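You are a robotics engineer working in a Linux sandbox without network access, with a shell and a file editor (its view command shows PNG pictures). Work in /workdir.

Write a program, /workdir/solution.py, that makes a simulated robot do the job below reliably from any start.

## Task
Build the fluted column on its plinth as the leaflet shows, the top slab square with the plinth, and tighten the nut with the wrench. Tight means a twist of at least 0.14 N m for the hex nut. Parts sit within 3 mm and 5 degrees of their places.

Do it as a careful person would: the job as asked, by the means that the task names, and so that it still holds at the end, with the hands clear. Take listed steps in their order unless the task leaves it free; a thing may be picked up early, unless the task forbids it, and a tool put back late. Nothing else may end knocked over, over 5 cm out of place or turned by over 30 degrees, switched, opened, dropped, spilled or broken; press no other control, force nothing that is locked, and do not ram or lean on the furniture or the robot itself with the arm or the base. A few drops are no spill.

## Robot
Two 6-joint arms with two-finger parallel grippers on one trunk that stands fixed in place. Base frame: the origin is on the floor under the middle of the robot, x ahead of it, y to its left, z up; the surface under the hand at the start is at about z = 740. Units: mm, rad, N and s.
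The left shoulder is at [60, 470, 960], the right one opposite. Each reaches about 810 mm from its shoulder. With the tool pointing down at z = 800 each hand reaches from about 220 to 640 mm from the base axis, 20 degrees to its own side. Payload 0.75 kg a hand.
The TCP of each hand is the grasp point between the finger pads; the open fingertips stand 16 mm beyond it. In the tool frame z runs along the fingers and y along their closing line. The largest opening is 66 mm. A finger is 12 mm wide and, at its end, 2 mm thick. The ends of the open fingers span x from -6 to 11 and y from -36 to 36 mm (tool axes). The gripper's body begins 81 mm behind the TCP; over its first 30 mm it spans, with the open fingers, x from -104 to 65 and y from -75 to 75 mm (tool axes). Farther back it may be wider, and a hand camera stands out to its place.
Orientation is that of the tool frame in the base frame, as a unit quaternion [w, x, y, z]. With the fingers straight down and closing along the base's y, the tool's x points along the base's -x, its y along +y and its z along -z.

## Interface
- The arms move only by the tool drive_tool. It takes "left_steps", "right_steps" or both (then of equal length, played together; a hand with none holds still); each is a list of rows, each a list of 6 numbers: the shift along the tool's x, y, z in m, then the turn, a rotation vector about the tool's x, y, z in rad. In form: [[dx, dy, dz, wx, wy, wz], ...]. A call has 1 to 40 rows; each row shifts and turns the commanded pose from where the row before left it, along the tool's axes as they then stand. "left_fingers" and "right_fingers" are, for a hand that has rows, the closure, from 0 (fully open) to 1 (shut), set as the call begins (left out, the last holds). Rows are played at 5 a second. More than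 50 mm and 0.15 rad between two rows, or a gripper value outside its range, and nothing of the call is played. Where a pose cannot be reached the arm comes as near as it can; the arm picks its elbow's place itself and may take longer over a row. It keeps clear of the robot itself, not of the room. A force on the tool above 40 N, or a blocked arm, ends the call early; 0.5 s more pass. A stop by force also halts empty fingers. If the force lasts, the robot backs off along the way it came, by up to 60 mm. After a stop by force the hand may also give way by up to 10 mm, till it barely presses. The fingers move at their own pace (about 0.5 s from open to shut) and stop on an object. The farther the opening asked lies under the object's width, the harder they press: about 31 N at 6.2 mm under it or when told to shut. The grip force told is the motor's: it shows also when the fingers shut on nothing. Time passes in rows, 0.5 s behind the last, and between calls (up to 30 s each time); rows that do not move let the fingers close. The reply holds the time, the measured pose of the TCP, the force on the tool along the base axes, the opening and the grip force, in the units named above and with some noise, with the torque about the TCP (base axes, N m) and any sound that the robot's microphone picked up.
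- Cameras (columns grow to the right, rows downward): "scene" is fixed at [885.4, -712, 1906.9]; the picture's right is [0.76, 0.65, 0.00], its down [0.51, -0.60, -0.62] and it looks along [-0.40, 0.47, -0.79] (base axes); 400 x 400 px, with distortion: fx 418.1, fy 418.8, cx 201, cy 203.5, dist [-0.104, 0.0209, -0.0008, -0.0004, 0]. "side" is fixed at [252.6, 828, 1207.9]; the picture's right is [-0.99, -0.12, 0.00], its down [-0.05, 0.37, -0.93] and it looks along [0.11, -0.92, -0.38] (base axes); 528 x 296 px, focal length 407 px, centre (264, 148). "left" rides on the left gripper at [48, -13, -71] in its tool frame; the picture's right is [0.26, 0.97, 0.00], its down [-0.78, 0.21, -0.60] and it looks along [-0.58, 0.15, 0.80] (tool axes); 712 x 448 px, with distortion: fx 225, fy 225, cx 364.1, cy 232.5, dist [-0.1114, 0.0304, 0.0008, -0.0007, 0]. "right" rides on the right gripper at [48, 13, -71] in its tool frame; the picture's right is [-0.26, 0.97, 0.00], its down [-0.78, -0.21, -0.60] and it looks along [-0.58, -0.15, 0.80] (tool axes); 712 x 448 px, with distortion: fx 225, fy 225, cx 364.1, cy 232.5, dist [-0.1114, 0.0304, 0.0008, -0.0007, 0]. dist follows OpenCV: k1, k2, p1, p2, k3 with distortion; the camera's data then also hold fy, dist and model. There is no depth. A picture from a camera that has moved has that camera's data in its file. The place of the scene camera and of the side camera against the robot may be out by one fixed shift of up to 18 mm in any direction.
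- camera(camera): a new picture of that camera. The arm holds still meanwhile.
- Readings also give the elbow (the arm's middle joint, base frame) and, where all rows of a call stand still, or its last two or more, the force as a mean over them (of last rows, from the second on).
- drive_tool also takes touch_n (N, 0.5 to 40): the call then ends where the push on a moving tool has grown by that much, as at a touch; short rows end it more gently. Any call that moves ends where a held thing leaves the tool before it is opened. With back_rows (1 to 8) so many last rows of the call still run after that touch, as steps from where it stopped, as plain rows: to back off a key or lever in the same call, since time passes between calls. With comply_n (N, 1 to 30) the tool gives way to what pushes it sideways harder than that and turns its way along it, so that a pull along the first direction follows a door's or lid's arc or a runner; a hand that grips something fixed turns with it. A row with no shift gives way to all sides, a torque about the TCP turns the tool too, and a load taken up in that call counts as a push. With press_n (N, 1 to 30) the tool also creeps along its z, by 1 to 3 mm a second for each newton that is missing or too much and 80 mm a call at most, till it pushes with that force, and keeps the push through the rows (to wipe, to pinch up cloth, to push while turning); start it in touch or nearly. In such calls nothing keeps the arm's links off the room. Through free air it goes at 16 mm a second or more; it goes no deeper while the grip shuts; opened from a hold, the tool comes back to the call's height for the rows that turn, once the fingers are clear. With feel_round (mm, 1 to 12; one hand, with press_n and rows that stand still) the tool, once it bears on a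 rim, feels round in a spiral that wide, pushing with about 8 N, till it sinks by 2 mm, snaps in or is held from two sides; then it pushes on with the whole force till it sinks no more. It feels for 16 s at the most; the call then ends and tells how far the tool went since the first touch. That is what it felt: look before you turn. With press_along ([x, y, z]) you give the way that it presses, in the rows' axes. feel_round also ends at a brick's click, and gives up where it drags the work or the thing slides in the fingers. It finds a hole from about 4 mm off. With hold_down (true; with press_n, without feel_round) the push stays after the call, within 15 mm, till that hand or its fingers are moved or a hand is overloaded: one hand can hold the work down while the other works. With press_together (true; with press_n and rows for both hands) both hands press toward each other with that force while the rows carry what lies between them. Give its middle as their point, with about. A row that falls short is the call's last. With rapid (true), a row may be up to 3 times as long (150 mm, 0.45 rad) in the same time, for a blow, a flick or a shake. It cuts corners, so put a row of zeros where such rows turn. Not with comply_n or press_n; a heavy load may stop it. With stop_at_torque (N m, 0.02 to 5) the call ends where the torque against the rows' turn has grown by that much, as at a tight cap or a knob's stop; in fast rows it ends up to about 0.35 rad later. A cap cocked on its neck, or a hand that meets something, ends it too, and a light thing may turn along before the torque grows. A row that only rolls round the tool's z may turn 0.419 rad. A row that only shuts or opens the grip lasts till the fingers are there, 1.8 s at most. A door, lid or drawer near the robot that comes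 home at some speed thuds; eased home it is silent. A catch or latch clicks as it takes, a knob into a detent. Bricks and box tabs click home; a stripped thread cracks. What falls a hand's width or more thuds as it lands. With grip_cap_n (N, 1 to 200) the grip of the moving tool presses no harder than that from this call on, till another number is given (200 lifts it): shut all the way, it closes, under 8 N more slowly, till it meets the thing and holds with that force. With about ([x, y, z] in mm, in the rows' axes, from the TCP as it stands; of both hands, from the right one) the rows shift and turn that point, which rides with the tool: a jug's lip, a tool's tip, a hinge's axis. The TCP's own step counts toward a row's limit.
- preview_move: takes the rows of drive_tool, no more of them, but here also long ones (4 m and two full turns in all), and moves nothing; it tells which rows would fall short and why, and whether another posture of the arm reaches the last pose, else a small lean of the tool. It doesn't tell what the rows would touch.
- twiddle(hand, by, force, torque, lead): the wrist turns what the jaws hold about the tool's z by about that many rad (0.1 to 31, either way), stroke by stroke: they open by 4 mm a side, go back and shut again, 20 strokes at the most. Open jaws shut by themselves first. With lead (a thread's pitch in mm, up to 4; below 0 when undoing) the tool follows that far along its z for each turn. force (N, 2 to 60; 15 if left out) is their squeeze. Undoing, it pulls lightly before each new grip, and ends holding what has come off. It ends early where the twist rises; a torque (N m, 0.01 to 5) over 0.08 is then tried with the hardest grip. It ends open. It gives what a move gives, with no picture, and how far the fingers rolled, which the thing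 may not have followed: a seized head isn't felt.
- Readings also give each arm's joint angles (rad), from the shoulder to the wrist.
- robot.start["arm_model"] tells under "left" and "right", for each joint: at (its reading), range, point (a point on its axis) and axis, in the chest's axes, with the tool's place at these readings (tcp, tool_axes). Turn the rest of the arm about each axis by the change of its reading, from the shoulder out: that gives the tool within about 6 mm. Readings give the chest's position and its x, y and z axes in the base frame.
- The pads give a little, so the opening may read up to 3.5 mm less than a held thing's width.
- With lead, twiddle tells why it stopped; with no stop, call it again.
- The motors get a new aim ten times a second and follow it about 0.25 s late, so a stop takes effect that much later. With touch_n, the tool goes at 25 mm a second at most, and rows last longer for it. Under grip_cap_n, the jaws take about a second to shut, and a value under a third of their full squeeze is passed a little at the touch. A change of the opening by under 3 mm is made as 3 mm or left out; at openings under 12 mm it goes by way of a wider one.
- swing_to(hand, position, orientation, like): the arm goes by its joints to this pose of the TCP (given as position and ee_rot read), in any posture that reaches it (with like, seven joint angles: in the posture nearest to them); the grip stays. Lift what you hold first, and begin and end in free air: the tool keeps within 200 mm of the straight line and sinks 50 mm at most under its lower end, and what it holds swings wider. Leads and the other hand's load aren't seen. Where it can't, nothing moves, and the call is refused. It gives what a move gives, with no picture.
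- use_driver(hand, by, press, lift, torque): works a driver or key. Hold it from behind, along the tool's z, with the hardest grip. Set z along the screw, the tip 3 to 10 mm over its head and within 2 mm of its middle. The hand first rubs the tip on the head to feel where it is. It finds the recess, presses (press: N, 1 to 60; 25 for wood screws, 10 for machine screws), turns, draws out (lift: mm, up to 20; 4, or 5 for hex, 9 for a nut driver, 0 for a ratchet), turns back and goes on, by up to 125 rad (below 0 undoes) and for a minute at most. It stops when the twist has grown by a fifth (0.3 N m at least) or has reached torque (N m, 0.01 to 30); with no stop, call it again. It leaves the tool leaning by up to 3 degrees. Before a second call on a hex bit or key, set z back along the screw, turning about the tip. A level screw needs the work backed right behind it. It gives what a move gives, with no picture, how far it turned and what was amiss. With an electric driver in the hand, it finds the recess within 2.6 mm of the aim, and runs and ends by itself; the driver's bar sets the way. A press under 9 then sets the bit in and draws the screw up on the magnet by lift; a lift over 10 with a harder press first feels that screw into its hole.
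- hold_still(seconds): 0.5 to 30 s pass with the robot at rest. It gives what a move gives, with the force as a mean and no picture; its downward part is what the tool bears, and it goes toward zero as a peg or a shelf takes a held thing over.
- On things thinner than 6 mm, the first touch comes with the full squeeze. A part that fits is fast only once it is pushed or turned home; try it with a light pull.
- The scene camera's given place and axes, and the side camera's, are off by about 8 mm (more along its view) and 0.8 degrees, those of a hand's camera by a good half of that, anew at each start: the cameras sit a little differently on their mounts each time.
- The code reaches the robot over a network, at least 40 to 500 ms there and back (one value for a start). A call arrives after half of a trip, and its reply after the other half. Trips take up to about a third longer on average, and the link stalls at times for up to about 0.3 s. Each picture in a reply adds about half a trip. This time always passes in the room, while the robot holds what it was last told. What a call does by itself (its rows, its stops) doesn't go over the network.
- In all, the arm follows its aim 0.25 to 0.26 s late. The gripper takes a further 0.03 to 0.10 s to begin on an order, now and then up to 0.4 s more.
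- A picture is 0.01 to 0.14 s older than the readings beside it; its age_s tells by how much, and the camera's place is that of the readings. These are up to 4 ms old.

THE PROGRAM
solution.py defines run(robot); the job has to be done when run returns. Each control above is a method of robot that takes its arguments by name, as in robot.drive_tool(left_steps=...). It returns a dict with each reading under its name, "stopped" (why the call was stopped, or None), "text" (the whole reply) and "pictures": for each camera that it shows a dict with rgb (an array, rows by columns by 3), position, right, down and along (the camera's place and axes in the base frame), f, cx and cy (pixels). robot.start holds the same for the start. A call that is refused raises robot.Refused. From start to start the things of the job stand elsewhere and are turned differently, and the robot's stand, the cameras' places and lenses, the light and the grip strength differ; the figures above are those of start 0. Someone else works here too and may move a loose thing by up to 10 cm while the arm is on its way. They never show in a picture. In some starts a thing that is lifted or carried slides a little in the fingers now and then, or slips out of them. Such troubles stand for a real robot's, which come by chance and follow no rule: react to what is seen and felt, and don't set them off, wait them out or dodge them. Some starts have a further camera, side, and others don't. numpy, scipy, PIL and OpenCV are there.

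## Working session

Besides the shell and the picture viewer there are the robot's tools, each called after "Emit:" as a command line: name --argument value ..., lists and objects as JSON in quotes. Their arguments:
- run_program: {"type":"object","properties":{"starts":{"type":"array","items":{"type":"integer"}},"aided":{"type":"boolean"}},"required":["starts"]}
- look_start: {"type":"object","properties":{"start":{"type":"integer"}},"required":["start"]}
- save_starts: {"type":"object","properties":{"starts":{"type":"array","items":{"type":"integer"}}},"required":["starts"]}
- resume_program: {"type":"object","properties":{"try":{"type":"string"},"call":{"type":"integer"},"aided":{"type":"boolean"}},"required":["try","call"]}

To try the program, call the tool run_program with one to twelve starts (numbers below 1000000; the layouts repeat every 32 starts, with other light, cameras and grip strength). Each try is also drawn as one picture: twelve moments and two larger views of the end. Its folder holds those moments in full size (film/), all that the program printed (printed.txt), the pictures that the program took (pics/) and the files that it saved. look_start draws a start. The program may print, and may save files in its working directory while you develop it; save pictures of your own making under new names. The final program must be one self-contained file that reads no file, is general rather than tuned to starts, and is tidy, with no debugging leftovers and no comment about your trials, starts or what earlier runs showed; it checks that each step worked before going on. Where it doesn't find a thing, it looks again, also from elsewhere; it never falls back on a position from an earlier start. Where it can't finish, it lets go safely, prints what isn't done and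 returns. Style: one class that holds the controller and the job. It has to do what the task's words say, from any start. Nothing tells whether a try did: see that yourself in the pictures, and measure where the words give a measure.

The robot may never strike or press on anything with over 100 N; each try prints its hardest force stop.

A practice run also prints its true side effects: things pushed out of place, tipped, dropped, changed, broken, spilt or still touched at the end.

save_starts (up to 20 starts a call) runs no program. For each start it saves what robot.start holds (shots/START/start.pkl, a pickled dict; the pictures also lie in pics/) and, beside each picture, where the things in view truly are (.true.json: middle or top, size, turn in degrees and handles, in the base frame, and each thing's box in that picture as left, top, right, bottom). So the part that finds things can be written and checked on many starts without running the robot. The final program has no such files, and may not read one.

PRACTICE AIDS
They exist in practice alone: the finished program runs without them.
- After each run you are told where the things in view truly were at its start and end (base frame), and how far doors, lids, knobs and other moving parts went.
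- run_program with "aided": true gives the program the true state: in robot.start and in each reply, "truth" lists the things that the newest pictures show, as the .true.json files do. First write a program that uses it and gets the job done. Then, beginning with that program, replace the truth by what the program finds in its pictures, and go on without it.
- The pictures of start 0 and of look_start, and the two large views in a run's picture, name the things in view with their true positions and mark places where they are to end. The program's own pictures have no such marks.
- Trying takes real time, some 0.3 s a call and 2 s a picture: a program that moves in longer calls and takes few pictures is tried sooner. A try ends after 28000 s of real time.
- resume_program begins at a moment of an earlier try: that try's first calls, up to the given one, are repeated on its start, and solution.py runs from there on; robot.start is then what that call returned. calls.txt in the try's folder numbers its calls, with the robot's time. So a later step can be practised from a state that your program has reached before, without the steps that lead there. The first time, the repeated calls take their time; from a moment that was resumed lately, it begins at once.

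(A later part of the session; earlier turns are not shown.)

Emit:
run_program --starts '[224,225,226,227,228,229,230,231,232,233,234,235]' --aided false

```text
start 224: the program ran to its end; ended at 1573 s after 975 calls; force stops 0; side effects: none; picture: runs/019_start224/film.png
truly, at the start (base frame, mm): fluted stave middle [342.0, 331.0, 821.0], turned -73.0 degrees; fluted stave middle [689.0, 142.0, 821.0], turned -128.0 degrees; fluted stave middle [610.0, 189.0, 821.0], turned -12.0 degrees; fluted stave middle [578.0, 0.0, 821.0], turned -69.0 degrees; fluted stave middle [394.0, 120.0, 821.0], turned 58.0 degrees; fluted stave middle [589.0, 57.0, 821.0], turned -12.0 degrees; fluted stave middle [524.0, 129.0, 821.0], turned 25.0 degrees; fluted stave middle [222.0, 185.0, 821.0], turned -141.0 degrees; base ring middle [310.0, -182.0, 750.0], turned 168.0 degrees; thin neck ring middle [266.0, -355.0, 745.0], turned -161.0 degrees; flared ring middle [471.0, -191.0, 748.0], turned -154.0 degrees; square top slab middle [460.0, -406.0, 747.0], turned 33.0 degrees; steel strap middle [285.0, 40.0, 759.0], turned -90.0 degrees; hex nut middle [296.0, -43.0, 748.0], turned -85.0 degrees; spanner middle [235.0, 40.0, 759.0], turned -90.0 degrees; column plinth middle [415.0, -10.0, 845.0], turned -90.0 degrees
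truly, at the end (base frame, mm): fluted stave middle [389.0, -35.0, 849.0], turned -137.0 degrees; fluted stave middle [391.0, 16.0, 849.0], turned 133.0 degrees; fluted stave middle [450.0, -12.0, 849.0], turned -1.0 degrees; fluted stave middle [438.0, -37.0, 849.0], turned -46.0 degrees; fluted stave middle [417.0, 25.0, 849.0], turned 87.0 degrees; fluted stave middle [413.0, -46.0, 849.0], turned -92.0 degrees; fluted stave middle [441.0, 14.0, 849.0], turned 43.0 degrees; fluted stave middle [380.0, -9.0, 849.0], turned 179.0 degrees; base ring middle [415.0, -10.0, 774.0], turned 116.0 degrees; thin neck ring middle [415.0, -10.0, 898.0], turned -8.0 degrees; flared ring middle [415.0, -11.0, 911.0], turned -171.0 degrees; square top slab middle [415.0, -11.0, 926.0], turned 180.0 degrees; steel strap middle [416.0, -11.0, 935.0], turned -90.0 degrees
END calls 975 t 1573 cpu 94 rss 358 left []

start 225: the program ran to its end; ended at 1548 s after 801 calls; force stops 0; side effects: none; picture: runs/019_start225/film.png
truly, at the start (base frame, mm): fluted stave middle [394.0, 399.0, 821.0], turned -37.0 degrees; fluted stave middle [306.0, 589.0, 821.0], turned -93.0 degrees; fluted stave middle [271.0, 489.0, 821.0], turned -152.0 degrees; fluted stave middle [656.0, 388.0, 821.0], turned -16.0 degrees; fluted stave middle [536.0, 362.0, 821.0], turned -101.0 degrees; fluted stave middle [470.0, 342.0, 821.0], turned -105.0 degrees; fluted stave middle [236.0, 201.0, 821.0], turned -14.0 degrees; fluted stave middle [272.0, 424.0, 821.0], turned 60.0 degrees; base ring middle [332.0, -4.0, 750.0], turned 112.0 degrees; thin neck ring middle [332.0, -181.0, 745.0], turned 73.0 degrees; flared ring middle [557.0, 42.0, 748.0], turned 64.0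 degrees; square top slab middle [511.0, -167.0, 747.0], turned 7.0 degrees; steel strap middle [335.0, 294.0, 759.0], turned -91.0 degrees; hex nut middle [346.0, 194.0, 753.0], turned -90.0 degrees; column plinth middle [465.0, 240.0, 845.0], turned -90.0 degrees; spanner middle [285.0, 290.0, 759.0], turned -90.0 degrees
truly, at the end (base frame, mm): fluted stave middle [466.0, 276.0, 849.0], turned 87.0 degrees; fluted stave middle [441.0, 266.0, 849.0], turned 132.0 degrees; fluted stave middle [491.0, 264.0, 849.0], turned 43.0 degrees; fluted stave middle [489.0, 214.0, 849.0], turned -46.0 degrees; fluted stave middle [464.0, 204.0, 849.0], turned -91.0 degrees; fluted stave middle [439.0, 216.0, 849.0], turned -136.0 degrees; fluted stave middle [429.0, 242.0, 849.0], turned 178.0 degrees; fluted stave middle [500.0, 239.0, 849.0], turned -1.0 degrees; base ring middle [465.0, 240.0, 774.0], turned 175.0 degrees; thin neck ring middle [465.0, 240.0, 898.0], turned 69.0 degrees; flared ring middle [465.0, 240.0, 911.0], turned 43.0 degrees; square top slab middle [465.0, 240.0, 926.0], turned -2.0 degrees; steel strap middle [466.0, 240.0, 935.0], turned -93.0 degrees; spanner middle [285.0, 290.0, 759.0], turned -91.0 degrees; column plinth middle [465.0, 240.0, 845.0], turned -91.0 degrees
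END calls 801 t 1548 cpu 86 rss 325 left []

start 226: the program ran to its end; ended at 1612 s after 887 calls; force stops 0; side effects: none; picture: runs/019_start226/film.png
truly, at the start (base frame, mm): fluted stave middle [208.0, 210.0, 821.0], turned 121.0 degrees; fluted stave middle [215.0, 306.0, 821.0], turned 143.0 degrees; fluted stave middle [335.0, 132.0, 821.0], turned 55.0 degrees; fluted stave middle [324.0, 341.0, 821.0], turned -80.0 degrees; fluted stave middle [389.0, 361.0, 821.0], turned -47.0 degrees; fluted stave middle [570.0, 278.0, 821.0], turned 45.0 degrees; fluted stave middle [414.0, 100.0, 821.0], turned 13.0 degrees; fluted stave middle [632.0, 147.0, 821.0], turned -32.0 degrees; base ring middle [237.0, -181.0, 750.0], turned 160.0 degrees; thin neck ring middle [261.0, -366.0, 745.0], turned 56.0 degrees; flared ring middle [472.0, -202.0, 748.0], turned 103.0 degrees; square top slab middle [424.0, -360.0, 747.0], turned -109.0 degrees; steel strap middle [519.0, -31.0, 742.0], turned 72.0 degrees; hex nut middle [294.0, -43.0, 748.0], turned -88.0 degrees; spanner middle [235.0, 40.0, 759.0], turned -90.0 degrees; column plinth middle [415.0, -10.0, 845.0], turned -90.0 degrees
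truly, at the end (base frame, mm): fluted stave middle [389.0, -35.0, 849.0], turned -135.0 degrees; fluted stave middle [390.0, 15.0, 849.0], turned 134.0 degrees; fluted stave middle [414.0, 25.0, 849.0], turned 89.0 degrees; fluted stave middle [379.0, -10.0, 849.0], turned 180.0 degrees; fluted stave middle [414.0, -46.0, 849.0], turned -91.0 degrees; fluted stave middle [440.0, 15.0, 849.0], turned 44.0 degrees; fluted stave middle [450.0, -10.0, 849.0], turned 0.0 degrees; fluted stave middle [440.0, -36.0, 849.0], turned -46.0 degrees; base ring middle [415.0, -10.0, 774.0], turned 28.0 degrees; thin neck ring middle [415.0, -10.0, 898.0], turned -75.0 degrees; flared ring middle [414.0, -10.0, 911.0], turned 78.0 degrees; square top slab middle [414.0, -10.0, 926.0], turned -180.0 degrees; steel strap middle [414.0, -10.0, 935.0], turned 92.0 degrees; hex nut middle [415.0, -10.0, 941.0], turned -165.0 degrees
END calls 887 t 1612 cpu 93 rss 353 left []

start 227: the program ran to its end; ended at 1367 s after 711 calls; force stops 0; side effects: none; picture: runs/019_start227/film.png
truly, at the start (base frame, mm): fluted stave middle [231.0, 298.0, 821.0], turned -49.0 degrees; fluted stave middle [628.0, 293.0, 821.0], turned -159.0 degrees; fluted stave middle [423.0, 470.0, 821.0], turned -44.0 degrees; fluted stave middle [522.0, 181.0, 821.0], turned -56.0 degrees; fluted stave middle [202.0, 364.0, 821.0], turned -16.0 degrees; fluted stave middle [446.0, 221.0, 821.0], turned 27.0 degrees; fluted stave middle [582.0, 3.0, 821.0], turned -161.0 degrees; fluted stave middle [333.0, 432.0, 821.0], turned 157.0 degrees; base ring middle [298.0, -71.0, 750.0], turned -162.0 degrees; thin neck ring middle [280.0, -293.0, 745.0], turned -64.0 degrees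; flared ring middle [506.0, -105.0, 748.0], turned -153.0 degrees; square top slab middle [475.0, -356.0, 747.0], turned -6.0 degrees; steel strap middle [355.0, 222.0, 742.0], turned 139.0 degrees; hex nut middle [290.0, 59.0, 748.0], turned -94.0 degrees; column plinth middle [415.0, 90.0, 845.0], turned -90.0 degrees; spanner middle [235.0, 140.0, 759.0], turned -90.0 degrees
truly, at the end (base frame, mm): fluted stave middle [415.0, 126.0, 849.0], turned 89.0 degrees; fluted stave middle [413.0, 55.0, 849.0], turned -93.0 degrees; fluted stave middle [390.0, 116.0, 849.0], turned 134.0 degrees; fluted stave middle [380.0, 91.0, 849.0], turned 178.0 degrees; fluted stave middle [389.0, 66.0, 849.0], turned -137.0 degrees; fluted stave middle [450.0, 89.0, 849.0], turned -1.0 degrees; fluted stave middle [438.0, 64.0, 849.0], turned -46.0 degrees; fluted stave middle [440.0, 115.0, 849.0], turned 44.0 degrees; base ring middle [415.0, 90.0, 774.0], turned -153.0 degrees; thin neck ring middle [415.0, 90.0, 898.0], turned -140.0 degrees; flared ring middle [415.0, 90.0, 911.0], turned -105.0 degrees; square top slab middle [414.0, 91.0, 926.0], turned -2.0 degrees; steel strap middle [414.0, 91.0, 935.0], turned 88.0 degrees; hex nut middle [415.0, 90.0, 941.0], turned 140.0 degrees; spanner middle [236.0, 140.0, 759.0], turned -90.0 degrees
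END calls 711 t 1367 cpu 72 rss 357 left []

start 228: the program ran to its end; ended at 2257 s after 1107 calls; force stops 0; side effects: column stave7 on the floor; picture: runs/019_start228/film.png
truly, at the start (base frame, mm): fluted stave middle [526.0, 84.0, 821.0], turned -7.0 degrees; fluted stave middle [418.0, 340.0, 821.0], turned -4.0 degrees; fluted stave middle [425.0, 5.0, 826.0], turned 29.0 degrees; fluted stave middle [637.0, 103.0, 821.0], turned -154.0 degrees; fluted stave middle [336.0, 15.0, 821.0], turned 95.0 degrees; fluted stave middle [635.0, 52.0, 821.0], turned 2.0 degrees; fluted stave middle [547.0, 349.0, 821.0], turned 123.0 degrees; fluted stave middle [366.0, 127.0, 821.0], turned 49.0 degrees; base ring middle [414.0, -229.0, 750.0], turned -102.0 degrees; thin neck ring middle [351.0, -346.0, 748.0], turned 88.0 degrees; flared ring middle [632.0, -233.0, 748.0], turned 63.0 degrees; square top slab middle [624.0, -417.0, 747.0], turned 89.0 degrees; steel strap middle [364.0, -306.0, 742.0], turned 139.0 degrees; hex nut middle [427.0, -94.0, 748.0], turned -94.0 degrees; spanner middle [385.0, -10.0, 759.0], turned -90.0 degrees; column plinth middle [565.0, -60.0, 845.0], turned -90.0 degrees
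truly, at the end (base frame, mm): fluted stave middle [569.0, -96.0, 849.0], turned -84.0 degrees; fluted stave middle [539.0, -84.0, 849.0], turned -134.0 degrees; fluted stave middle [593.0, -83.0, 849.0], turned -39.0 degrees; fluted stave middle [529.0, -60.0, 849.0], turned 180.0 degrees; fluted stave middle [540.0, -34.0, 849.0], turned 133.0 degrees; fluted stave middle [692.0, 92.0, 746.0], turned 136.0 degrees; fluted stave middle [590.0, -35.0, 849.0], turned 44.0 degrees; fluted stave middle [275.0, -50.0, 6.0], turned 129.0 degrees; base ring middle [565.0, -60.0, 774.0], turned -11.0 degrees; thin neck ring middle [351.0, -346.0, 748.0], turned 88.0 degrees; flared ring middle [632.0, -233.0, 748.0], turned 63.0 degrees; square top slab middle [624.0, -417.0, 747.0], turned 89.0 degrees; steel strap middle [364.0, -306.0, 742.0], turned 139.0 degrees; hex nut middle [427.0, -94.0, 748.0], turned -94.0 degrees
END calls 1107 t 2257 cpu 457 rss 419 left ['fit the stave', 'fit the neck ring']

start 229: the program ran to its end; ended at 1490 s after 901 calls; force stops 0; side effects: column spanner is still touched; picture: runs/019_start229/film.png
truly, at the start (base frame, mm): fluted stave middle [348.0, 50.0, 821.0], turned 175.0 degrees; fluted stave middle [303.0, 59.0, 826.0], turned -78.0 degrees; fluted stave middle [477.0, 331.0, 821.0], turned -27.0 degrees; fluted stave middle [499.0, 50.0, 821.0], turned 118.0 degrees; fluted stave middle [215.0, 178.0, 821.0], turned -71.0 degrees; fluted stave middle [398.0, -182.0, 821.0], turned 163.0 degrees; fluted stave middle [567.0, 122.0, 821.0], turned -60.0 degrees; fluted stave middle [549.0, -136.0, 821.0], turned 175.0 degrees; base ring middle [261.0, -228.0, 750.0], turned -102.0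 degrees; thin neck ring middle [310.0, -439.0, 745.0], turned -81.0 degrees; flared ring middle [514.0, -242.0, 748.0], turned -75.0 degrees; square top slab middle [457.0, -464.0, 747.0], turned 2.0 degrees; steel strap middle [368.0, -294.0, 742.0], turned -100.0 degrees; hex nut middle [290.0, -89.0, 748.0], turned -69.0 degrees; column plinth middle [415.0, -60.0, 845.0], turned -90.0 degrees; spanner middle [235.0, -10.0, 759.0], turned -90.0 degrees
truly, at the end (base frame, mm): fluted stave middle [390.0, -34.0, 849.0], turned 135.0 degrees; fluted stave middle [441.0, -84.0, 849.0], turned -45.0 degrees; fluted stave middle [440.0, -34.0, 849.0], turned 45.0 degrees; fluted stave middle [380.0, -60.0, 849.0], turned 180.0 degrees; fluted stave middle [451.0, -59.0, 849.0], turned 0.0 degrees; fluted stave middle [415.0, -95.0, 849.0], turned -90.0 degrees; fluted stave middle [390.0, -84.0, 849.0], turned -135.0 degrees; fluted stave middle [415.0, -24.0, 849.0], turned 90.0 degrees; base ring middle [415.0, -60.0, 774.0], turned 107.0 degrees; thin neck ring middle [415.0, -59.0, 898.0], turned -175.0 degrees; flared ring middle [415.0, -59.0, 911.0], turned -79.0 degrees; square top slab middle [415.0, -59.0, 926.0], turned 1.0 degrees; steel strap middle [415.0, -60.0, 935.0], turned 92.0 degrees; hex nut middle [415.0, -60.0, 941.0], turned -89.0 degrees; spanner middle [309.0, -394.0, 1096.0], turned 18.0 degrees
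END calls 901 t 1490 cpu 98 rss 335 left ['tighten the nut', 'put the spanner back']

start 230: the program ran to its end; ended at 2252 s after 1232 calls; force stops 0; side effects: none; picture: runs/019_start230/film.png
truly, at the start (base frame, mm): fluted stave middle [500.0, 107.0, 821.0], turned -117.0 degrees; fluted stave middle [426.0, 345.0, 821.0], turned -17.0 degrees; fluted stave middle [665.0, -8.0, 821.0], turned -114.0 degrees; fluted stave middle [652.0, 326.0, 821.0], turned 109.0 degrees; fluted stave middle [781.0, 202.0, 821.0], turned 171.0 degrees; fluted stave middle [639.0, 104.0, 821.0], turned 131.0 degrees; fluted stave middle [310.0, 252.0, 821.0], turned -135.0 degrees; fluted stave middle [629.0, 49.0, 821.0], turned -14.0 degrees; base ring middle [332.0, -220.0, 750.0], turned 137.0 degrees; thin neck ring middle [352.0, -402.0, 745.0], turned -102.0 degrees; flared ring middle [549.0, -193.0, 748.0], turned -143.0 degrees; square top slab middle [505.0, -377.0, 747.0], turned -164.0 degrees; steel strap middle [519.0, -228.0, 758.0], turned -120.0 degrees; hex nut middle [388.0, -28.0, 748.0], turned -80.0 degrees; spanner middle [335.0, 40.0, 759.0], turned -90.0 degrees; column plinth middle [515.0, -10.0, 845.0], turned -90.0 degrees
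truly, at the end (base frame, mm): fluted stave middle [479.0, -11.0, 849.0], turned 179.0 degrees; fluted stave middle [490.0, -35.0, 849.0], turned -136.0 degrees; fluted stave middle [489.0, 14.0, 849.0], turned 135.0 degrees; fluted stave middle [540.0, 14.0, 849.0], turned 45.0 degrees; fluted stave middle [539.0, -36.0, 849.0], turned -45.0 degrees; fluted stave middle [550.0, -11.0, 849.0], turned 0.0 degrees; fluted stave middle [514.0, 25.0, 849.0], turned 90.0 degrees; fluted stave middle [514.0, -46.0, 849.0], turned -91.0 degrees; base ring middle [515.0, -11.0, 774.0], turned -159.0 degrees; thin neck ring middle [515.0, -11.0, 898.0], turned -139.0 degrees; flared ring middle [515.0, -10.0, 911.0], turned -78.0 degrees; square top slab middle [514.0, -11.0, 926.0], turned -87.0 degrees; steel strap middle [516.0, -11.0, 935.0], turned 93.0 degrees; hex nut middle [515.0, -11.0, 941.0], turned 21.0 degrees; column plinth middle [515.0, -11.0, 845.0], turned -90.0 degrees; spanner middle [333.0, 41.0, 759.0], turned -93.0 degrees
END calls 1232 t 2252 cpu 136 rss 399 left ['run the nut down', 'tighten the nut']

start 231: the program ran to its end; ended at 1325 s after 750 calls; force stops 0; side effects: none; picture: runs/019_start231/film.png
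truly, at the start (base frame, mm): fluted stave middle [519.0, 163.0, 821.0], turned -14.0 degrees; fluted stave middle [205.0, 219.0, 821.0], turned -71.0 degrees; fluted stave middle [518.0, 396.0, 821.0], turned 29.0 degrees; fluted stave middle [537.0, 27.0, 821.0], turned -37.0 degrees; fluted stave middle [511.0, 77.0, 821.0], turned -137.0 degrees; fluted stave middle [513.0, 344.0, 821.0], turned -146.0 degrees; fluted stave middle [277.0, 43.0, 826.0], turned 172.0 degrees; fluted stave middle [334.0, 332.0, 821.0], turned -56.0 degrees; base ring middle [240.0, -177.0, 750.0], turned -102.0 degrees; thin neck ring middle [293.0, -384.0, 745.0], turned -10.0 degrees; flared ring middle [473.0, -205.0, 748.0], turned -109.0 degrees; square top slab middle [479.0, -460.0, 747.0], turned 84.0 degrees; steel strap middle [487.0, -170.0, 758.0], turned -109.0 degrees; hex nut middle [286.0, -55.0, 760.0], turned -99.0 degrees; column plinth middle [415.0, -10.0, 845.0], turned -90.0 degrees; column leaflet middle [726.0, -156.0, 873.0], turned -86.0 degrees
truly, at the end (base frame, mm): fluted stave middle [450.0, -12.0, 849.0], turned -1.0 degrees; fluted stave middle [441.0, 14.0, 849.0], turned 43.0 degrees; fluted stave middle [417.0, 25.0, 849.0], turned 87.0 degrees; fluted stave middle [439.0, -37.0, 849.0], turned -47.0 degrees; fluted stave middle [389.0, -34.0, 849.0], turned -137.0 degrees; fluted stave middle [381.0, -8.0, 849.0], turned 178.0 degrees; fluted stave middle [391.0, 17.0, 849.0], turned 131.0 degrees; fluted stave middle [413.0, -46.0, 849.0], turned -92.0 degrees; base ring middle [415.0, -10.0, 774.0], turned 125.0 degrees; thin neck ring middle [415.0, -10.0, 898.0], turned 144.0 degrees; flared ring middle [415.0, -10.0, 911.0],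 turned -119.0 degrees; square top slab middle [414.0, -11.0, 926.0], turned 90.0 degrees; steel strap middle [416.0, -11.0, 935.0], turned -90.0 degrees; hex nut middle [415.0, -10.0, 941.0], turned -176.0 degrees
END calls 750 t 1325 cpu 76 rss 353 left []

start 232: the program ran to its end; ended at 1454 s after 887 calls; force stops 0; side effects: none; picture: runs/019_start232/film.png
truly, at the start (base frame, mm): fluted stave middle [598.0, 137.0, 821.0], turned 168.0 degrees; fluted stave middle [233.0, -5.0, 821.0], turned -40.0 degrees; fluted stave middle [306.0, 372.0, 821.0], turned 95.0 degrees; fluted stave middle [375.0, 191.0, 821.0], turned 28.0 degrees; fluted stave middle [445.0, 183.0, 821.0], turned -73.0 degrees; fluted stave middle [419.0, 443.0, 821.0], turned -43.0 degrees; fluted stave middle [591.0, 86.0, 821.0], turned -42.0 degrees; fluted stave middle [493.0, 200.0, 821.0], turned 44.0 degrees; base ring middle [288.0, -129.0, 750.0], turned 121.0 degrees; thin neck ring middle [328.0, -280.0, 745.0], turned -90.0 degrees; flared ring middle [484.0, -159.0, 748.0], turned 142.0 degrees; square top slab middle [481.0, -340.0, 747.0], turned -174.0 degrees; steel strap middle [371.0, 136.0, 755.0], turned 6.0 degrees; hex nut middle [345.0, 16.0, 748.0], turned -86.0 degrees; spanner middle [285.0, 90.0, 759.0], turned -90.0 degrees; column plinth middle [465.0, 40.0, 845.0], turned -90.0 degrees
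truly, at the end (base frame, mm): fluted stave middle [489.0, 15.0, 849.0], turned -46.0 degrees; fluted stave middle [500.0, 40.0, 849.0], turned -1.0 degrees; fluted stave middle [429.0, 41.0, 849.0], turned -180.0 degrees; fluted stave middle [464.0, 76.0, 849.0], turned 90.0 degrees; fluted stave middle [439.0, 16.0, 849.0], turned -136.0 degrees; fluted stave middle [464.0, 5.0, 849.0], turned -91.0 degrees; fluted stave middle [439.0, 66.0, 849.0], turned 135.0 degrees; fluted stave middle [490.0, 66.0, 849.0], turned 45.0 degrees; base ring middle [465.0, 40.0, 774.0], turned 43.0 degrees; thin neck ring middle [465.0, 41.0, 898.0], turned -152.0 degrees; flared ring middle [465.0, 42.0, 911.0], turned -143.0 degrees; square top slab middle [465.0, 42.0, 926.0], turned -178.0 degrees; steel strap middle [464.0, 40.0, 935.0], turned -89.0 degrees
END calls 887 t 1454 cpu 86 rss 328 left []

start 233: the program ran to its end; ended at 1431 s after 884 calls; force stops 0; side effects: none; picture: runs/019_start233/film.png
truly, at the start (base frame, mm): fluted stave middle [247.0, 45.0, 821.0], turned 6.0 degrees; fluted stave middle [270.0, 366.0, 821.0], turned -33.0 degrees; fluted stave middle [382.0, 420.0, 821.0], turned -8.0 degrees; fluted stave middle [674.0, 276.0, 821.0], turned 121.0 degrees; fluted stave middle [453.0, 130.0, 821.0], turned 23.0 degrees; fluted stave middle [339.0, 383.0, 821.0], turned -63.0 degrees; fluted stave middle [587.0, 141.0, 821.0], turned 34.0 degrees; fluted stave middle [257.0, 230.0, 821.0], turned -177.0 degrees; base ring middle [290.0, -119.0, 750.0], turned -107.0 degrees; thin neck ring middle [333.0, -334.0, 745.0], turned -169.0 degrees; flared ring middle [458.0, -133.0, 748.0], turned -22.0 degrees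; square top slab middle [480.0, -358.0, 747.0], turned 73.0 degrees; steel strap middle [493.0, -106.0, 758.0], turned 28.0 degrees; hex nut middle [329.0, 22.0, 748.0], turned -92.0 degrees; spanner middle [285.0, 90.0, 759.0], turned -90.0 degrees; column plinth middle [465.0, 40.0, 845.0], turned -90.0 degrees
truly, at the end (base frame, mm): fluted stave middle [490.0, 14.0, 849.0], turned -46.0 degrees; fluted stave middle [465.0, 4.0, 849.0], turned -91.0 degrees; fluted stave middle [440.0, 16.0, 849.0], turned -136.0 degrees; fluted stave middle [501.0, 39.0, 849.0], turned -1.0 degrees; fluted stave middle [491.0, 65.0, 849.0], turned 44.0 degrees; fluted stave middle [441.0, 66.0, 849.0], turned 134.0 degrees; fluted stave middle [466.0, 75.0, 849.0], turned 89.0 degrees; fluted stave middle [430.0, 41.0, 849.0], turned 179.0 degrees; base ring middle [465.0, 40.0, 774.0], turned -171.0 degrees; thin neck ring middle [466.0, 40.0, 898.0], turned 133.0 degrees; flared ring middle [466.0, 40.0, 911.0], turned 47.0 degrees; square top slab middle [466.0, 40.0, 926.0], turned 90.0 degrees; steel strap middle [466.0, 41.0, 935.0], turned -90.0 degrees
END calls 884 t 1431 cpu 88 rss 351 left []

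start 234: the program ran to its end; ended at 1570 s after 766 calls; force stops 0; side effects: none; picture: runs/019_start234/film.png
truly, at the start (base frame, mm): fluted stave middle [555.0, 174.0, 821.0], turned 135.0 degrees; fluted stave middle [340.0, 151.0, 826.0], turned 159.0 degrees; fluted stave middle [260.0, 332.0, 821.0], turned -64.0 degrees; fluted stave middle [389.0, 185.0, 821.0], turned 40.0 degrees; fluted stave middle [256.0, 250.0, 821.0], turned 69.0 degrees; fluted stave middle [604.0, 260.0, 821.0], turned -15.0 degrees; fluted stave middle [583.0, 34.0, 821.0], turned 152.0 degrees; fluted stave middle [606.0, -66.0, 821.0], turned -42.0 degrees; base ring middle [311.0, -131.0, 750.0], turned 115.0 degrees; thin neck ring middle [313.0, -359.0, 745.0], turned 34.0 degrees; flared ring middle [493.0, -137.0, 748.0], turned 15.0 degrees; square top slab middle [476.0, -317.0, 747.0], turned 164.0 degrees; steel strap middle [402.0, -116.0, 742.0], turned -66.0 degrees; hex nut middle [325.0, 15.0, 748.0], turned -101.0 degrees; spanner middle [285.0, 90.0, 759.0], turned -90.0 degrees; column plinth middle [465.0, 40.0, 845.0], turned -90.0 degrees
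truly, at the end (base frame, mm): fluted stave middle [491.0, 64.0, 849.0], turned 44.0 degrees; fluted stave middle [439.0, 15.0, 849.0], turned -137.0 degrees; fluted stave middle [464.0, 4.0, 849.0], turned -91.0 degrees; fluted stave middle [466.0, 75.0, 849.0], turned 89.0 degrees; fluted stave middle [430.0, 40.0, 849.0], turned 179.0 degrees; fluted stave middle [500.0, 39.0, 849.0], turned -2.0 degrees; fluted stave middle [440.0, 65.0, 849.0], turned 134.0 degrees; fluted stave middle [489.0, 14.0, 849.0], turned -46.0 degrees; base ring middle [465.0, 39.0, 774.0], turned 37.0 degrees; thin neck ring middle [465.0, 39.0, 898.0], turned -36.0 degrees; flared ring middle [465.0, 39.0, 911.0], turned 121.0 degrees; square top slab middle [465.0, 39.0, 926.0], turned -90.0 degrees; steel strap middle [466.0, 39.0, 935.0], turned -89.0 degrees; hex nut middle [465.0, 40.0, 941.0], turned -155.0 degrees
END calls 766 t 1570 cpu 80 rss 375 left []

start 235: the program ran to its end; ended at 2250 s after 1240 calls; force stops 0; side effects: none; picture: runs/019_start235/film.png
truly, at the start (base frame, mm): fluted stave middle [420.0, 427.0, 821.0], turned 44.0 degrees; fluted stave middle [591.0, 97.0, 821.0], turned -55.0 degrees; fluted stave middle [646.0, 360.0, 821.0], turned -107.0 degrees; fluted stave middle [443.0, 164.0, 821.0], turned -61.0 degrees; fluted stave middle [316.0, -112.0, 766.0], turned 63.0 degrees; fluted stave middle [282.0, 233.0, 821.0], turned 151.0 degrees; fluted stave middle [333.0, 379.0, 821.0], turned -55.0 degrees; fluted stave middle [438.0, 137.0, 746.0], turned -179.0 degrees; base ring middle [296.0, -157.0, 750.0], turned 7.0 degrees; thin neck ring middle [308.0, -331.0, 745.0], turned -132.0 degrees; flared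 ring middle [467.0, -186.0, 748.0], turned -10.0 degrees; square top slab middle [494.0, -388.0, 747.0], turned 138.0 degrees; steel strap middle [585.0, -41.0, 742.0], turned 124.0 degrees; hex nut middle [343.0, 6.0, 748.0], turned -95.0 degrees; column plinth middle [465.0, 40.0, 845.0], turned -90.0 degrees; spanner middle [295.0, 94.0, 759.0], turned -90.0 degrees
truly, at the end (base frame, mm): fluted stave middle [431.0, 39.0, 849.0], turned -180.0 degrees; fluted stave middle [501.0, 41.0, 849.0], turned 1.0 degrees; fluted stave middle [441.0, 14.0, 849.0], turned -135.0 degrees; fluted stave middle [467.0, 4.0, 849.0], turned -90.0 degrees; fluted stave middle [491.0, 16.0, 849.0], turned -44.0 degrees; fluted stave middle [489.0, 66.0, 849.0], turned 46.0 degrees; fluted stave middle [464.0, 75.0, 849.0], turned 92.0 degrees; fluted stave middle [440.0, 64.0, 849.0], turned 136.0 degrees; base ring middle [466.0, 40.0, 774.0], turned -108.0 degrees; thin neck ring middle [466.0, 39.0, 898.0], turned 165.0 degrees; flared ring middle [466.0, 39.0, 911.0], turned 63.0 degrees; square top slab middle [464.0, 40.0, 926.0], turned -88.0 degrees; steel strap middle [466.0, 40.0, 935.0], turned 92.0 degrees; hex nut middle [466.0, 39.0, 943.0], turned -45.0 degrees; column plinth middle [466.0, 39.0, 845.0], turned -90.0 degrees; spanner middle [295.0, 94.0, 759.0], turned -90.0 degrees
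END calls 1240 t 2250 cpu 200 rss 463 left ['run the nut down', 'tighten the nut']
```

```bash
cd /workdir; for s in 224 225 226 227 228 229 230 231 232 233 234 235; do echo "== $s"; grep -h "Looking again\|Could not\|Traceback\|Error\|^Not done\|is built" runs/019_start$s/log.txt | cut -c1-150 | sed 's/Looking again, because//; s/; the commanded.*//' ; grep -h "^----" runs/019_start$s/log.txt | awk '{printf "%s:%s ", $3, $8 $9}' | sed "s/the//g; s/'\]//g"; echo; done
```

```text
== 224
Could not fit the base ring this time.
The column is built and its nut is tight.
0s:base 176s:base 218s:stave 262s:stave 301s:stave 339s:stave 374s:stave 414s:stave 464s:stave 522s:stave 593s:neck 654s:flared 711s:top 761s:strap 811s:nut 889s:nut 1391s:nut 
== 225
The column is built and its nut is tight.
0s:base 174s:stave 334s:stave 386s:stave 428s:stave 471s:stave 510s:stave 547s:stave 594s:stave 674s:neck 729s:flared 796s:top 882s:strap 934s:nut 1012s:nut 1395s:nut 
== 226
 the right arm cannot reach that far.
The column is built and its nut is tight.
0s:base 175s:stave 250s:stave 291s:stave 327s:stave 358s:stave 400s:stave 437s:stave 482s:stave 594s:neck 669s:flared 726s:top 777s:strap 830s:nut 902s:nut 1152s:nut 1486s:nut 
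== 227
The column is built and its nut is tight.
0s:base 180s:stave 225s:stave 264s:stave 308s:stave 352s:stave 392s:stave 446s:stave 497s:stave 575s:neck 628s:flared 686s:top 740s:strap 791s:nut 886s:nut 1200s:nut 1329s:spanner 
== 228
 the base ring is not where it was expected.
 the stave is not between the fingers.
 the stave could not be fetched.
 the stave is not between the fingers.
 the stave could not be fetched.
 the stave could not be fetched.
 there is no way to carry the stave.
 there is no way to carry the stave.
0s:base 146s:base 320s:stave 357s:stave 396s:stave 445s:stave 490s:stave 544s:stave 588s:stave 613s:stave 903s:stave 1181s:stave 1556s:stave 1955s:stave 2074s:stave 
== 229
 the spanner does not go onto the nut.
 the right arm cannot turn that far.
 the spanner could not be set down.
 the spanner could not be set down.
 the spanner could not be set down.
 the spanner could not be set down.
 the spanner could not be set down.
Not done: tighten the nut, put the spanner back.
0s:base 172s:stave 217s:stave 251s:stave 295s:stave 334s:stave 370s:stave 409s:stave 470s:stave 519s:neck 592s:flared 643s:top 687s:strap 729s:nut 825s:nut 1090s:nut 1236s:nut 1464s:nut 1476s:nut 1478s:nut 1480s:nut 1482s:nut 
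== 230
 the stave did not stay where it was put.
 the right arm was stopped: stopped in row 4 (right hand): the held thing left the tool
 the stave is not between the fingers.
0s:base 176s:stave 249s:stave 304s:stave 349s:stave 421s:stave 492s:stave 544s:stave 783s:stave 861s:stave 882s:stave 1036s:stave 1237s:neck 1291s:flared 1386s:top 1435s:strap 1499s:nut 1570s:nut 
== 231
The column is built and its nut is tight.
0s:base 170s:stave 216s:stave 250s:stave 285s:stave 330s:stave 380s:stave 458s:stave 501s:stave 538s:neck 594s:flared 681s:top 734s:strap 778s:nut 857s:nut 1189s:nut 
== 232
The column is built and its nut is tight.
0s:base 163s:stave 241s:stave 322s:stave 360s:stave 393s:stave 425s:stave 456s:stave 502s:stave 547s:neck 606s:flared 664s:top 708s:strap 760s:nut 826s:nut 1340s:nut 
== 233
Could not fit the base ring this time.
 the top slab is not where it was expected.
The column is built and its nut is tight.
0s:base 172s:base 216s:stave 258s:stave 298s:stave 328s:stave 359s:stave 400s:stave 454s:stave 507s:stave 567s:neck 616s:flared 692s:top 702s:top 864s:strap 908s:nut 986s:nut 1301s:nut 
== 234
 the right arm was stopped: stopped in row 5 (right hand): the held thing left the tool
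The column is built and its nut is tight.
0s:base 195s:stave 243s:stave 292s:stave 341s:stave 383s:stave 427s:stave 477s:stave 526s:stave 583s:neck 646s:flared 674s:flared 871s:top 930s:strap 988s:nut 1070s:nut 1432s:nut 
== 235
 the plinth is not to be seen.
 the left arm was stopped: stopped in row 8 (left hand): the held thing left the tool
 the stave is not between the fingers.
 there is no way to carry the stave.
0s:base 119s:base 290s:base 526s:stave 570s:stave 628s:stave 686s:stave 733s:stave 776s:stave 891s:stave 1061s:stave 1098s:stave 1271s:stave 1524s:neck 1585s:flared 1658s:top 1714s:strap 1794s:nut 1876s:nut 
```

```bash
cd /workdir && awk '/next: \[.tighten/{f=1} f' runs/019_start229/log.txt | sed -E 's/ +/ /g' | cut -c1-170 | head -90
```

```text
---- 630 1090s cpu 62 next: ['tighten the nut']
 634 1099s check spanner score 0.68 n217 moved [ 1. -0.4 -1.1 -0.3 0.5 0.1]
 636 1101s check spanner score 0.67 n482 moved [-0.2 0. -0.5 -0.6 0.1 -0. ]
 639 1106s take spanner right w12.5 lean 0 cost 4.2 width 12.2 at [235. -88. 756.]
 643 1117s gauge score 0.63 n226 doubt [0.1 0.2 0.3] moved [-1.5 -0.4 -0.1 -0. 0.1 -0.4] local [-0.6 0.3 0.1]
 647 1122s gauge score 0.55 n330 doubt [0.1 0.2 0.3] moved [ 0. 0.3 0.4 -0.2 -0.1 0.1] local [-0.4 0. 0. ]
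 647 1122s watch dist 185 elev 41 az-own -177
 650 1128s guide z199.0 calls 2 off [ 0.8 1. -0.2 0. -0. 0. ] F[-6. -6. -2.]
 652 1128s gauge score 0.63 n316 doubt [0.1 0.2 0.3] moved [-0.2 -0.8 -0.8 -0.1 0.3 -0.3] local [ 0.3 0.4 -0.1]
 653 1130s guide z199.0 calls 1 off [-0.3 0.1 -0.7 -0. -0. -0.2] F[-6. -6. -3.]
 654 1133s guide z199.0 calls 1 off [-0.7 -0.1 -1.1 -0. 0.4 -0.1] F[-7. -9. -1.]
 656 1133s gauge score 0.64 n309 doubt [0.1 0.2 0.3] moved [-0. -0.1 0.7 -0.2 -0.3 -0.2] local [ 0.8 0.6 -0. ]
 656 1133s on_flats True jaw [-0.6 0.4 -0.5 -0.3 0.2] radial+13 yaw 62 nut unseen slab unseen
 657 1137s twist_felt 0.01 turned 0 w12.2
 659 1137s gauge score 0.61 n338 doubt [0.1 0.2 0.3] moved [ 0.2 0.4 0.8 -0.2 -0.4 0.2] local [ 1.2 1. -0.3]
 659 1137s on_flats True jaw [-1.1 0.1 -0.9 -0.1 0. ] radial-5 yaw 44 nut unseen slab unseen
 660 1141s twist_felt -0.02 turned 15 w12.2
 662 1141s gauge score 0.65 n411 doubt [0.1 0.2 0.2] moved [ 0. -0.2 0.4 -0.1 -0.3 -0. ] local [1.2 1.5 0.1]
 662 1141s on_flats True jaw [-1. -0.3 -0.9 -0.4 0. ] radial-23 yaw 26 nut unseen slab unseen
 663 1145s twist_felt 0.10 turned 33 w12.2
 665 1145s gauge score 0.58 n466 doubt [0.1 0.2 0.3] moved [-0. 0.5 0.5 -1.6 -0.3 0.4] local [ 1. 0.1 -0.2]
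 665 1145s on_flats True jaw [-0.7 2. -0.2 -2.1 0.1] radial-40 yaw 8 nut unseen slab unseen
 666 1149s twist_felt 0.22 turned 51 w12.4
 668 1149s gauge score 0.53 n356 doubt [0.1 0.2 0.3] moved [ 0.2 1.4 -1.7 1.3 0.3 0.9] local [ 1.3 0.5 -0.1]
 668 1149s on_flats True jaw [-1.7 0.4 -2.5 0.4 0.2] radial-56 yaw -7 nut unseen slab unseen
 670 1154s spot_nut z2.26 behind 18 unseen
 670 1154s recount turned 49 tight False strap unseen
 672 1154s gauge score 0.58 n412 doubt [0.1 0.2 0.2] moved [ 0.1 -2. 2.9 -0.1 -0.3 -1.4] local [ 0. 0.1 -1.7]
 674 1161s guide z199.0 calls 1 off [ 0.1 -0.4 1.4 -0.3 -0.1 -0.1] F[ 1. -0. 3.]
 676 1161s gauge score 0.59 n317 doubt [0.1 0.2 0.2] moved [-0.2 -0. -1.1 -0.2 0. 0.1] local [-0.2 0.6 -0.4]
 677 1163s guide z199.0 calls 1 off [-0.9 -0.2 -0.6 -0.2 0.3 -0.2] F[-5. -7. -2.]
 679 1167s guide z199.0 calls 2 off [-0.1 1.7 0.3 0.2 0.5 0.4] F[-10. -12. 1.]
 681 1167s gauge score 0.58 n316 doubt [0.1 0.2 0.3] moved [ 0.3 1.3 6. -2.4 -3.5 0.7] local [0.9 2. 1.1]
 681 1167s on_flats False jaw [-0.9 3.9 4.7 -2.3 -3. ] radial+25 yaw 74 nut unseen slab unseen
 683 1173s spot_nut z1.79 behind -3 unseen
 683 1173s recount turned 49 tight False strap unseen
 685 1173s gauge score 0.58 n317 doubt [0.1 0.2 0.2] moved [-0.1 -0.4 5.6 -1.8 -2.9 -0.2] local [-0.1 0.8 -0.4]
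 689 1180s guide z199.0 calls 3 off [ 0.4 -0.4 -1.3 0.2 -0.1 -0.1] F[-8. -6. -2.]
 691 1180s gauge score 0.62 n309 doubt [0.1 0.2 0.3] moved [-0.2 -1. -0.1 -0.1 -0.2 -0.5] local [ 0.6 1. -0.8]
 698 1188s guide z199.0 calls 7 off [ 0.2 -1. -0.4 -0.3 0.3 0.3] F[-1. -3. 1.]
 700 1192s guide z199.0 calls 2 off [-0.3 1. 2.8 -0.1 -0.1 0.2] F[-5. -6. 5.]
 702 1192s gauge score 0.60 n324 doubt [0.1 0.1 0.2] moved [ 0.1 -0.1 4.4 -0.9 -2.4 -0.1] local [0.4 0.9 0.6]
 702 1192s on_flats False jaw [ 0.4 1.1 5.9 -1. -2.5] radial+24 yaw 73 nut unseen slab unseen
 704 1198s spot_nut z1.72 behind -8 unseen
 704 1198s recount turned 49 tight False strap unseen
 706 1198s gauge score 0.57 n315 doubt [0.1 0.1 0.2] moved [-0.1 -0.2 5.4 -1.9 -2.9 -0.2] local [-0.4 0.9 -0.5]
 708 1203s guide z199.0 calls 1 off [ 1. -0.1 -0.1 -0.1 -0.3 -0.1] F[-6. -6. -2.]
 710 1203s gauge score 0.61 n319 doubt [0.1 0.1 0.2] moved [ 0. -0.4 -0.3 -0. 0.2 -0.2] local [ 0.4 0.8 -0.5]
 711 1205s guide z199.0 calls 1 off [ 0.1 0.4 -0.2 0. 0. 0.2] F[-8. -7. -3.]
 713 1209s guide z199.0 calls 2 off [-1.8 1.7 3.3 0.3 0.1 0.4] F[-10. -13. 4.]
 715 1209s gauge score 0.60 n316 doubt [0.1 0.1 0.2] moved [ 0.1 0.5 1.9 -0.4 -1.2 0.3] local [ 0.4 -0.5 0.2]
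 715 1209s on_flats False jaw [ 0. 2.7 4.4 -0.1 -1.1] radial+25 yaw 74 nut unseen slab unseen
 717 1214s spot_nut z1.80 behind -3 unseen
 717 1214s recount turned 49 tight False strap unseen
 719 1214s gauge score 0.58 n309 doubt [0.2 0.1 0.2] moved [-0.4 -0.4 3.6 -1.6 -2.2 -0.3] local [-0.8 1.3 -0.6]
 723 1222s guide z199.0 calls 3 off [-0.5 -0.1 -0.3 0.1 0.2 -0. ] F[-7. -6. -2.]
 725 1222s gauge score 0.60 n295 doubt [0.2 0.2 0.3] moved [ 0.2 -0.2 -1. 0.1 0.5 -0.1] local [ 0.4 1. -0.8]
 729 1227s guide z199.0 calls 4 off [-0.3 -0.1 -0.8 0.1 0.1 0.2] F[-2. -2. 2.]
 731 1231s guide z199.0 calls 2 off [0. 1.2 0.7 0.5 0.2 0.2] F[-7. -6. 2.]
 733 1231s gauge score 0.60 n315 doubt [0.2 0.1 0.2] moved [ 0.1 0. 7.5 -1.2 -4.4 0. ] local [ 0. -0.1 -0.1]
 733 1231s on_flats False jaw [ 1.8 1.4 7.5 -0.7 -4.2] radial+24 yaw 73 nut unseen slab unseen
 735 1236s spot_nut z1.67 behind -7 unseen
 735 1236s recount turned 49 tight False strap unseen
Looking again, because the spanner does not go onto the nut.
---- 735 1236s cpu 77 next: ['tighten the nut'] (in doubt)
 741 1249s gauge score 0.59 n232 doubt [0.3 0.2 0.5] moved [-0.8 -1. 6.5 -2.7 -4.1 -1. ] local [0. 0. 0.]
 743 1252s guide z7.8 calls 2 off [-1. -1.4 -1.2 -0.1 -0.2 0.1] F[-6. 1. 2.]
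 744 1254s guide z1.8 calls 1 off [ 0. 0.3 2.1 -0.1 -0. 0.1] F[-10. -0. 9.]
 747 1258s let_go off [-1.1 0.4 -1.3 0.1 -0.1 -0.2] 
 750 1263s free_hand right
 751 1264s free_hand left
 815 1365s take_stock 20 views fitted 15 missing [] | spanne[410, -464, 745]
 819 1375s check spanner score 0.60 n233 moved [ 0.5 -0.1 -1.4 0.5 0.4 -0.1]
 821 1377s check spanner score 0.58 n492 moved [ 0. -0.4 -1. 0.6 0.3 -0.2]
 828 1386s take spanner right w12.5 lean 20 cost 3.9 width 12.2 at [ 450. -528. 739.]
 832 1394s gauge score 0.63 n228 doubt [0.2 0.2 0.3] moved [ 0.4 -1.4 -0.1 -0.3 0.1 -0.8] local [ 0.6 0. -0. ]
 836 1399s gauge score 0.60 n322 doubt [0.2 0.1 0.2] moved [ 0.3 -0.4 -0.7 -0.1 0.6 -0.2] local [ 0.7 -0.1 0.1]
 836 1399s watch dist 200 elev 36 az-own -179
 838 1403s guide z199.0 calls 2 off [ 0.8 -0. 0.1 0.2 -0.1 -0.1] F[ 6. 8. -1.]
 840 1403s gauge score 0.58 n323 doubt [0.2 0.2 0.2] moved [-0.1 -0.4 0.4 -0.2 -0.2 -0.2] local [ 0.2 -0.4 -0.3]
 844 1408s guide z199.0 calls 4 off [ 0.6 0. -0.8 -0.1 0.2 -0.3] F[ 3. 2. -4.]
 846 1412s guide z199.0 calls 2 off [-2.7 2. 1.2 0.7 0.7 0.3] F[-13. -15. 1.]
 848 1412s gauge score 0.54 n322 doubt [0.2 0.2 0.2] moved [ 0.2 -0.1 2.8 -0.6 -1.7 0.1] local [ 2.6 1.1 -0.3]
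 848 1412s on_flats False jaw [-4.1 3.9 4.1 0.2 -1. ] radial+24 yaw 73 nut unseen slab unseen
 850 1418s spot_nut z0.69 behind -10 unseen
 850 1418s recount turned 49 tight False strap unseen
 852 1418s gauge score 0.61 n318 doubt [0.2 0.1 0.2] moved [-0.4 0.4 3.2 -1. -2. 0. ] local [ 0.1 -0.4 -0.2]
 854 1423s guide z199.0 calls 1 off [-0.7 0.5 -0.7 0.1 -0. 0.3] F[-6. -9. 0.]
 856 1423s gauge score 0.55 n318 doubt [0.2 0.1 0.2] moved [ 0.1 -0.6 -0.1 -1.3 0.4 -0.2] local [ 0.1 -0.3 -0.3]
 863 1432s guide z199.0 calls 7 off [-1. 0. 2.9 0.2 -0.6 0.3] F[1. 1. 2.]
```

```bash
cd /workdir && awk '/next: \[.tighten/{f=1} f' runs/019_start229/log.txt | sed -E 's/ +/ /g' | cut -c1-150 | tail -n +91 | head -30; for s in 230 232 226; do echo == $s; grep -h "plan_strokes\|spot_nut\|Looking\|!!" runs/019_start$s/log.txt | awk '/plan_strokes/{print; next} /spot_nut/{printf "%s %s b%s| ", $2,$4,$6; next} {printf "<%s %s> ", $1,$3}' | sed -E 's/ +/ /g'; echo; done
```

```text
 865 1436s guide z199.0 calls 2 off [-0.3 1.1 2. 0.2 0.2 0.1] F[-3. -3. -5.]
 867 1436s gauge score 0.59 n318 doubt [0.2 0.1 0.2] moved [-0.2 0.4 5.7 -1. -3.4 0.2] local [0. 0. 0.]
 867 1436s on_flats False jaw [-0.3 1.6 7.5 -0.8 -3.2] radial+24 yaw 73 nut unseen slab unseen
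 869 1442s spot_nut z0.56 behind -10 unseen
 869 1442s recount turned 49 tight False strap unseen
 871 1442s gauge score 0.59 n327 doubt [0.2 0.1 0.2] moved [-0.1 -1.2 6.6 -1.6 -3.8 -0.7] local [-0.9 -0. -1.1]
 875 1449s guide z199.0 calls 3 off [ 0.4 0.6 0.2 -0. 0.1 -0.3] F[-2. -1. 1.]
 877 1449s gauge score 0.54 n338 doubt [0.2 0.1 0.3] moved [ 0.1 -0.3 1.3 -1.4 -0.4 -0.2] local [-0.9 -0.9 -0.3]
 881 1455s guide z199.0 calls 4 off [-0.2 0.4 -0.6 0.6 -0. 0.3] F[10. 11. -0.]
 883 1459s guide z199.0 calls 2 off [-1.8 -0.9 -0. 0.2 0.8 -0.2] F[-14. -16. 1.]
 885 1459s gauge score 0.53 n326 doubt [0.2 0.1 0.3] moved [-0. 0.8 5.6 -1.6 -3.4 0.5] local [0. 0. 0.]
 885 1459s on_flats False jaw [-2.3 0.8 5.4 -1.4 -2.7] radial+24 yaw 73 nut unseen slab unseen
 887 1464s spot_nut z0.86 behind -28 unseen
 887 1464s recount turned 16 tight False strap unseen
 889 1464s gauge score 0.46 n262 doubt [0.2 0.1 0.4] moved [ -3.6 0.7 23. -2.8 -15.2 -0.3] local [-0.1 -0.6 -0.2]
Looking again, because the right arm cannot turn that far.
---- 889 1464s cpu 95 next: ['tighten the nut'] (in doubt)
Looking again, because the spanner could not be set down.
---- 894 1476s cpu 95 next: ['tighten the nut'] (in doubt)
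Looking again, because the spanner could not be set down.
---- 895 1478s cpu 95 next: ['tighten the nut'] (in doubt)
Looking again, because the spanner could not be set down.
---- 896 1480s cpu 96 next: ['tighten the nut'] (in doubt)
Looking again, because the spanner could not be set down.
---- 897 1482s cpu 96 next: ['tighten the nut'] (in doubt)
Looking again, because the spanner could not be set down.
Not done: tighten the nut, put the spanner back.
END calls 901 t 1490 cpu 98 rss 335 left ['tighten the nut', 'put the spanner back']
== 230
<Looking because> <!! 489> <Looking because> <Looking because> 871 1570s plan_strokes right lean -40 sweep 60 cost 11.0
1583s z6.19 b-1| 1596s z6.14 b-3| 1610s z5.94 b-3| 1624s z5.76 b-0| 1636s z5.57 b-2| 1651s z5.19 b-2| 1666s z4.85 b-2| 1680s z5.01 b-3| 1694s z4.89 b-3| 1710s z4.86 b-2| 1722s z4.60 b-3| 1736s z4.40 b-3| 1752s z4.25 b-3| 1766s z4.12 b-2| 1779s z4.21 b-2| 1794s z3.88 b-3| 1809s z3.56 b-3| 1823s z3.46 b-3| 1837s z3.08 b-2| 1848s z2.90 b-4| 1863s z2.54 b-3| 1877s z2.53 b-3| 1892s z2.53 b-2| 1906s z2.33 b-1| 1920s z2.07 b-3| 1934s z2.05 b-2| 1950s z1.75 b-4| 1964s z1.50 b-2| 1979s z1.40 b-3| 1994s z1.35 b-3| 2008s z1.09 b-2| 2022s z0.90 b-1| 2037s z0.82 b-2| 2049s z0.85 b-4| 2062s z0.85 b-12| 2075s z0.41 b-3| 2088s z0.57 b-28| 2100s z0.41 b-1| 2113s z0.16 b-29| 2128s z-0.05 b-3| 2143s z-1.07 b8| 2153s z0.64 b-1| 2167s z0.09 b-29| 2184s z0.04 b-29| 2198s z0.08 b-3| 2212s z-0.01 b-2| 2226s z-0.16 b17| 2241s z0.14 b-30| 
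== 232
 514 826s plan_strokes left lean -30 sweep 60 cost 10.6
836s z6.59 b1| 849s z6.59 b1| 862s z6.42 b1| 874s z6.36 b1| 886s z6.38 b2| 898s z6.16 b1| 909s z6.09 b2| 920s z5.96 b1| 931s z5.99 b2| 942s z5.84 b1| 954s z5.57 b1| 965s z4.94 b1| 978s z4.74 b2| 989s z4.84 b2| 1000s z4.50 b2| 1015s z4.35 b2| 1026s z3.64 b1| 1038s z3.54 b2| 1050s z2.82 b2| 1063s z2.82 b2| 1074s z2.86 b2| 1086s z2.56 b1| 1097s z2.38 b3| 1111s z2.15 b2| 1124s z2.11 b4| 1138s z1.66 b3| 1151s z1.43 b2| 1163s z1.22 b3| 1175s z0.90 b3| 1187s z0.63 b3| 1197s z0.78 b3| 1209s z0.51 b3| 1219s z0.67 b2| 1230s z0.29 b4| 1239s z0.66 b2| 1250s z0.09 b3| 1260s z0.09 b1| 1270s z-0.18 b3| 1281s z0.11 b2| 1289s z-0.19 b2| 1302s z-0.13 b2| 1311s z-0.23 b2| 1324s z-0.50 b17| 1338s z0.00 b29| 1390s z-0.42 b3| 1426s z-0.59 b2| 
== 226
<Looking because> 668 1152s plan_strokes left lean -40 sweep 120 cost 6.4
1169s z6.70 b-2| 1186s z6.19 b2| 1201s z5.76 b2| 1216s z5.24 b1| 1230s z5.04 b2| 1246s z4.61 b2| 1261s z4.46 b2| 1277s z3.99 b2| 1293s z3.64 b2| 1308s z3.25 b2| 1322s z2.67 b3| 1337s z2.28 b3| 1353s z1.69 b3| 1368s z1.25 b2| 1383s z0.92 b4| 1396s z0.63 b1| 1414s z0.74 b28| 1429s z0.59 b2| 1442s z0.33 b-1| 1457s z0.15 b2| 1470s z-0.21 b-19| 1484s z-0.49 b17| 1543s z0.58 b3| 1582s z0.07 b4| 
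```

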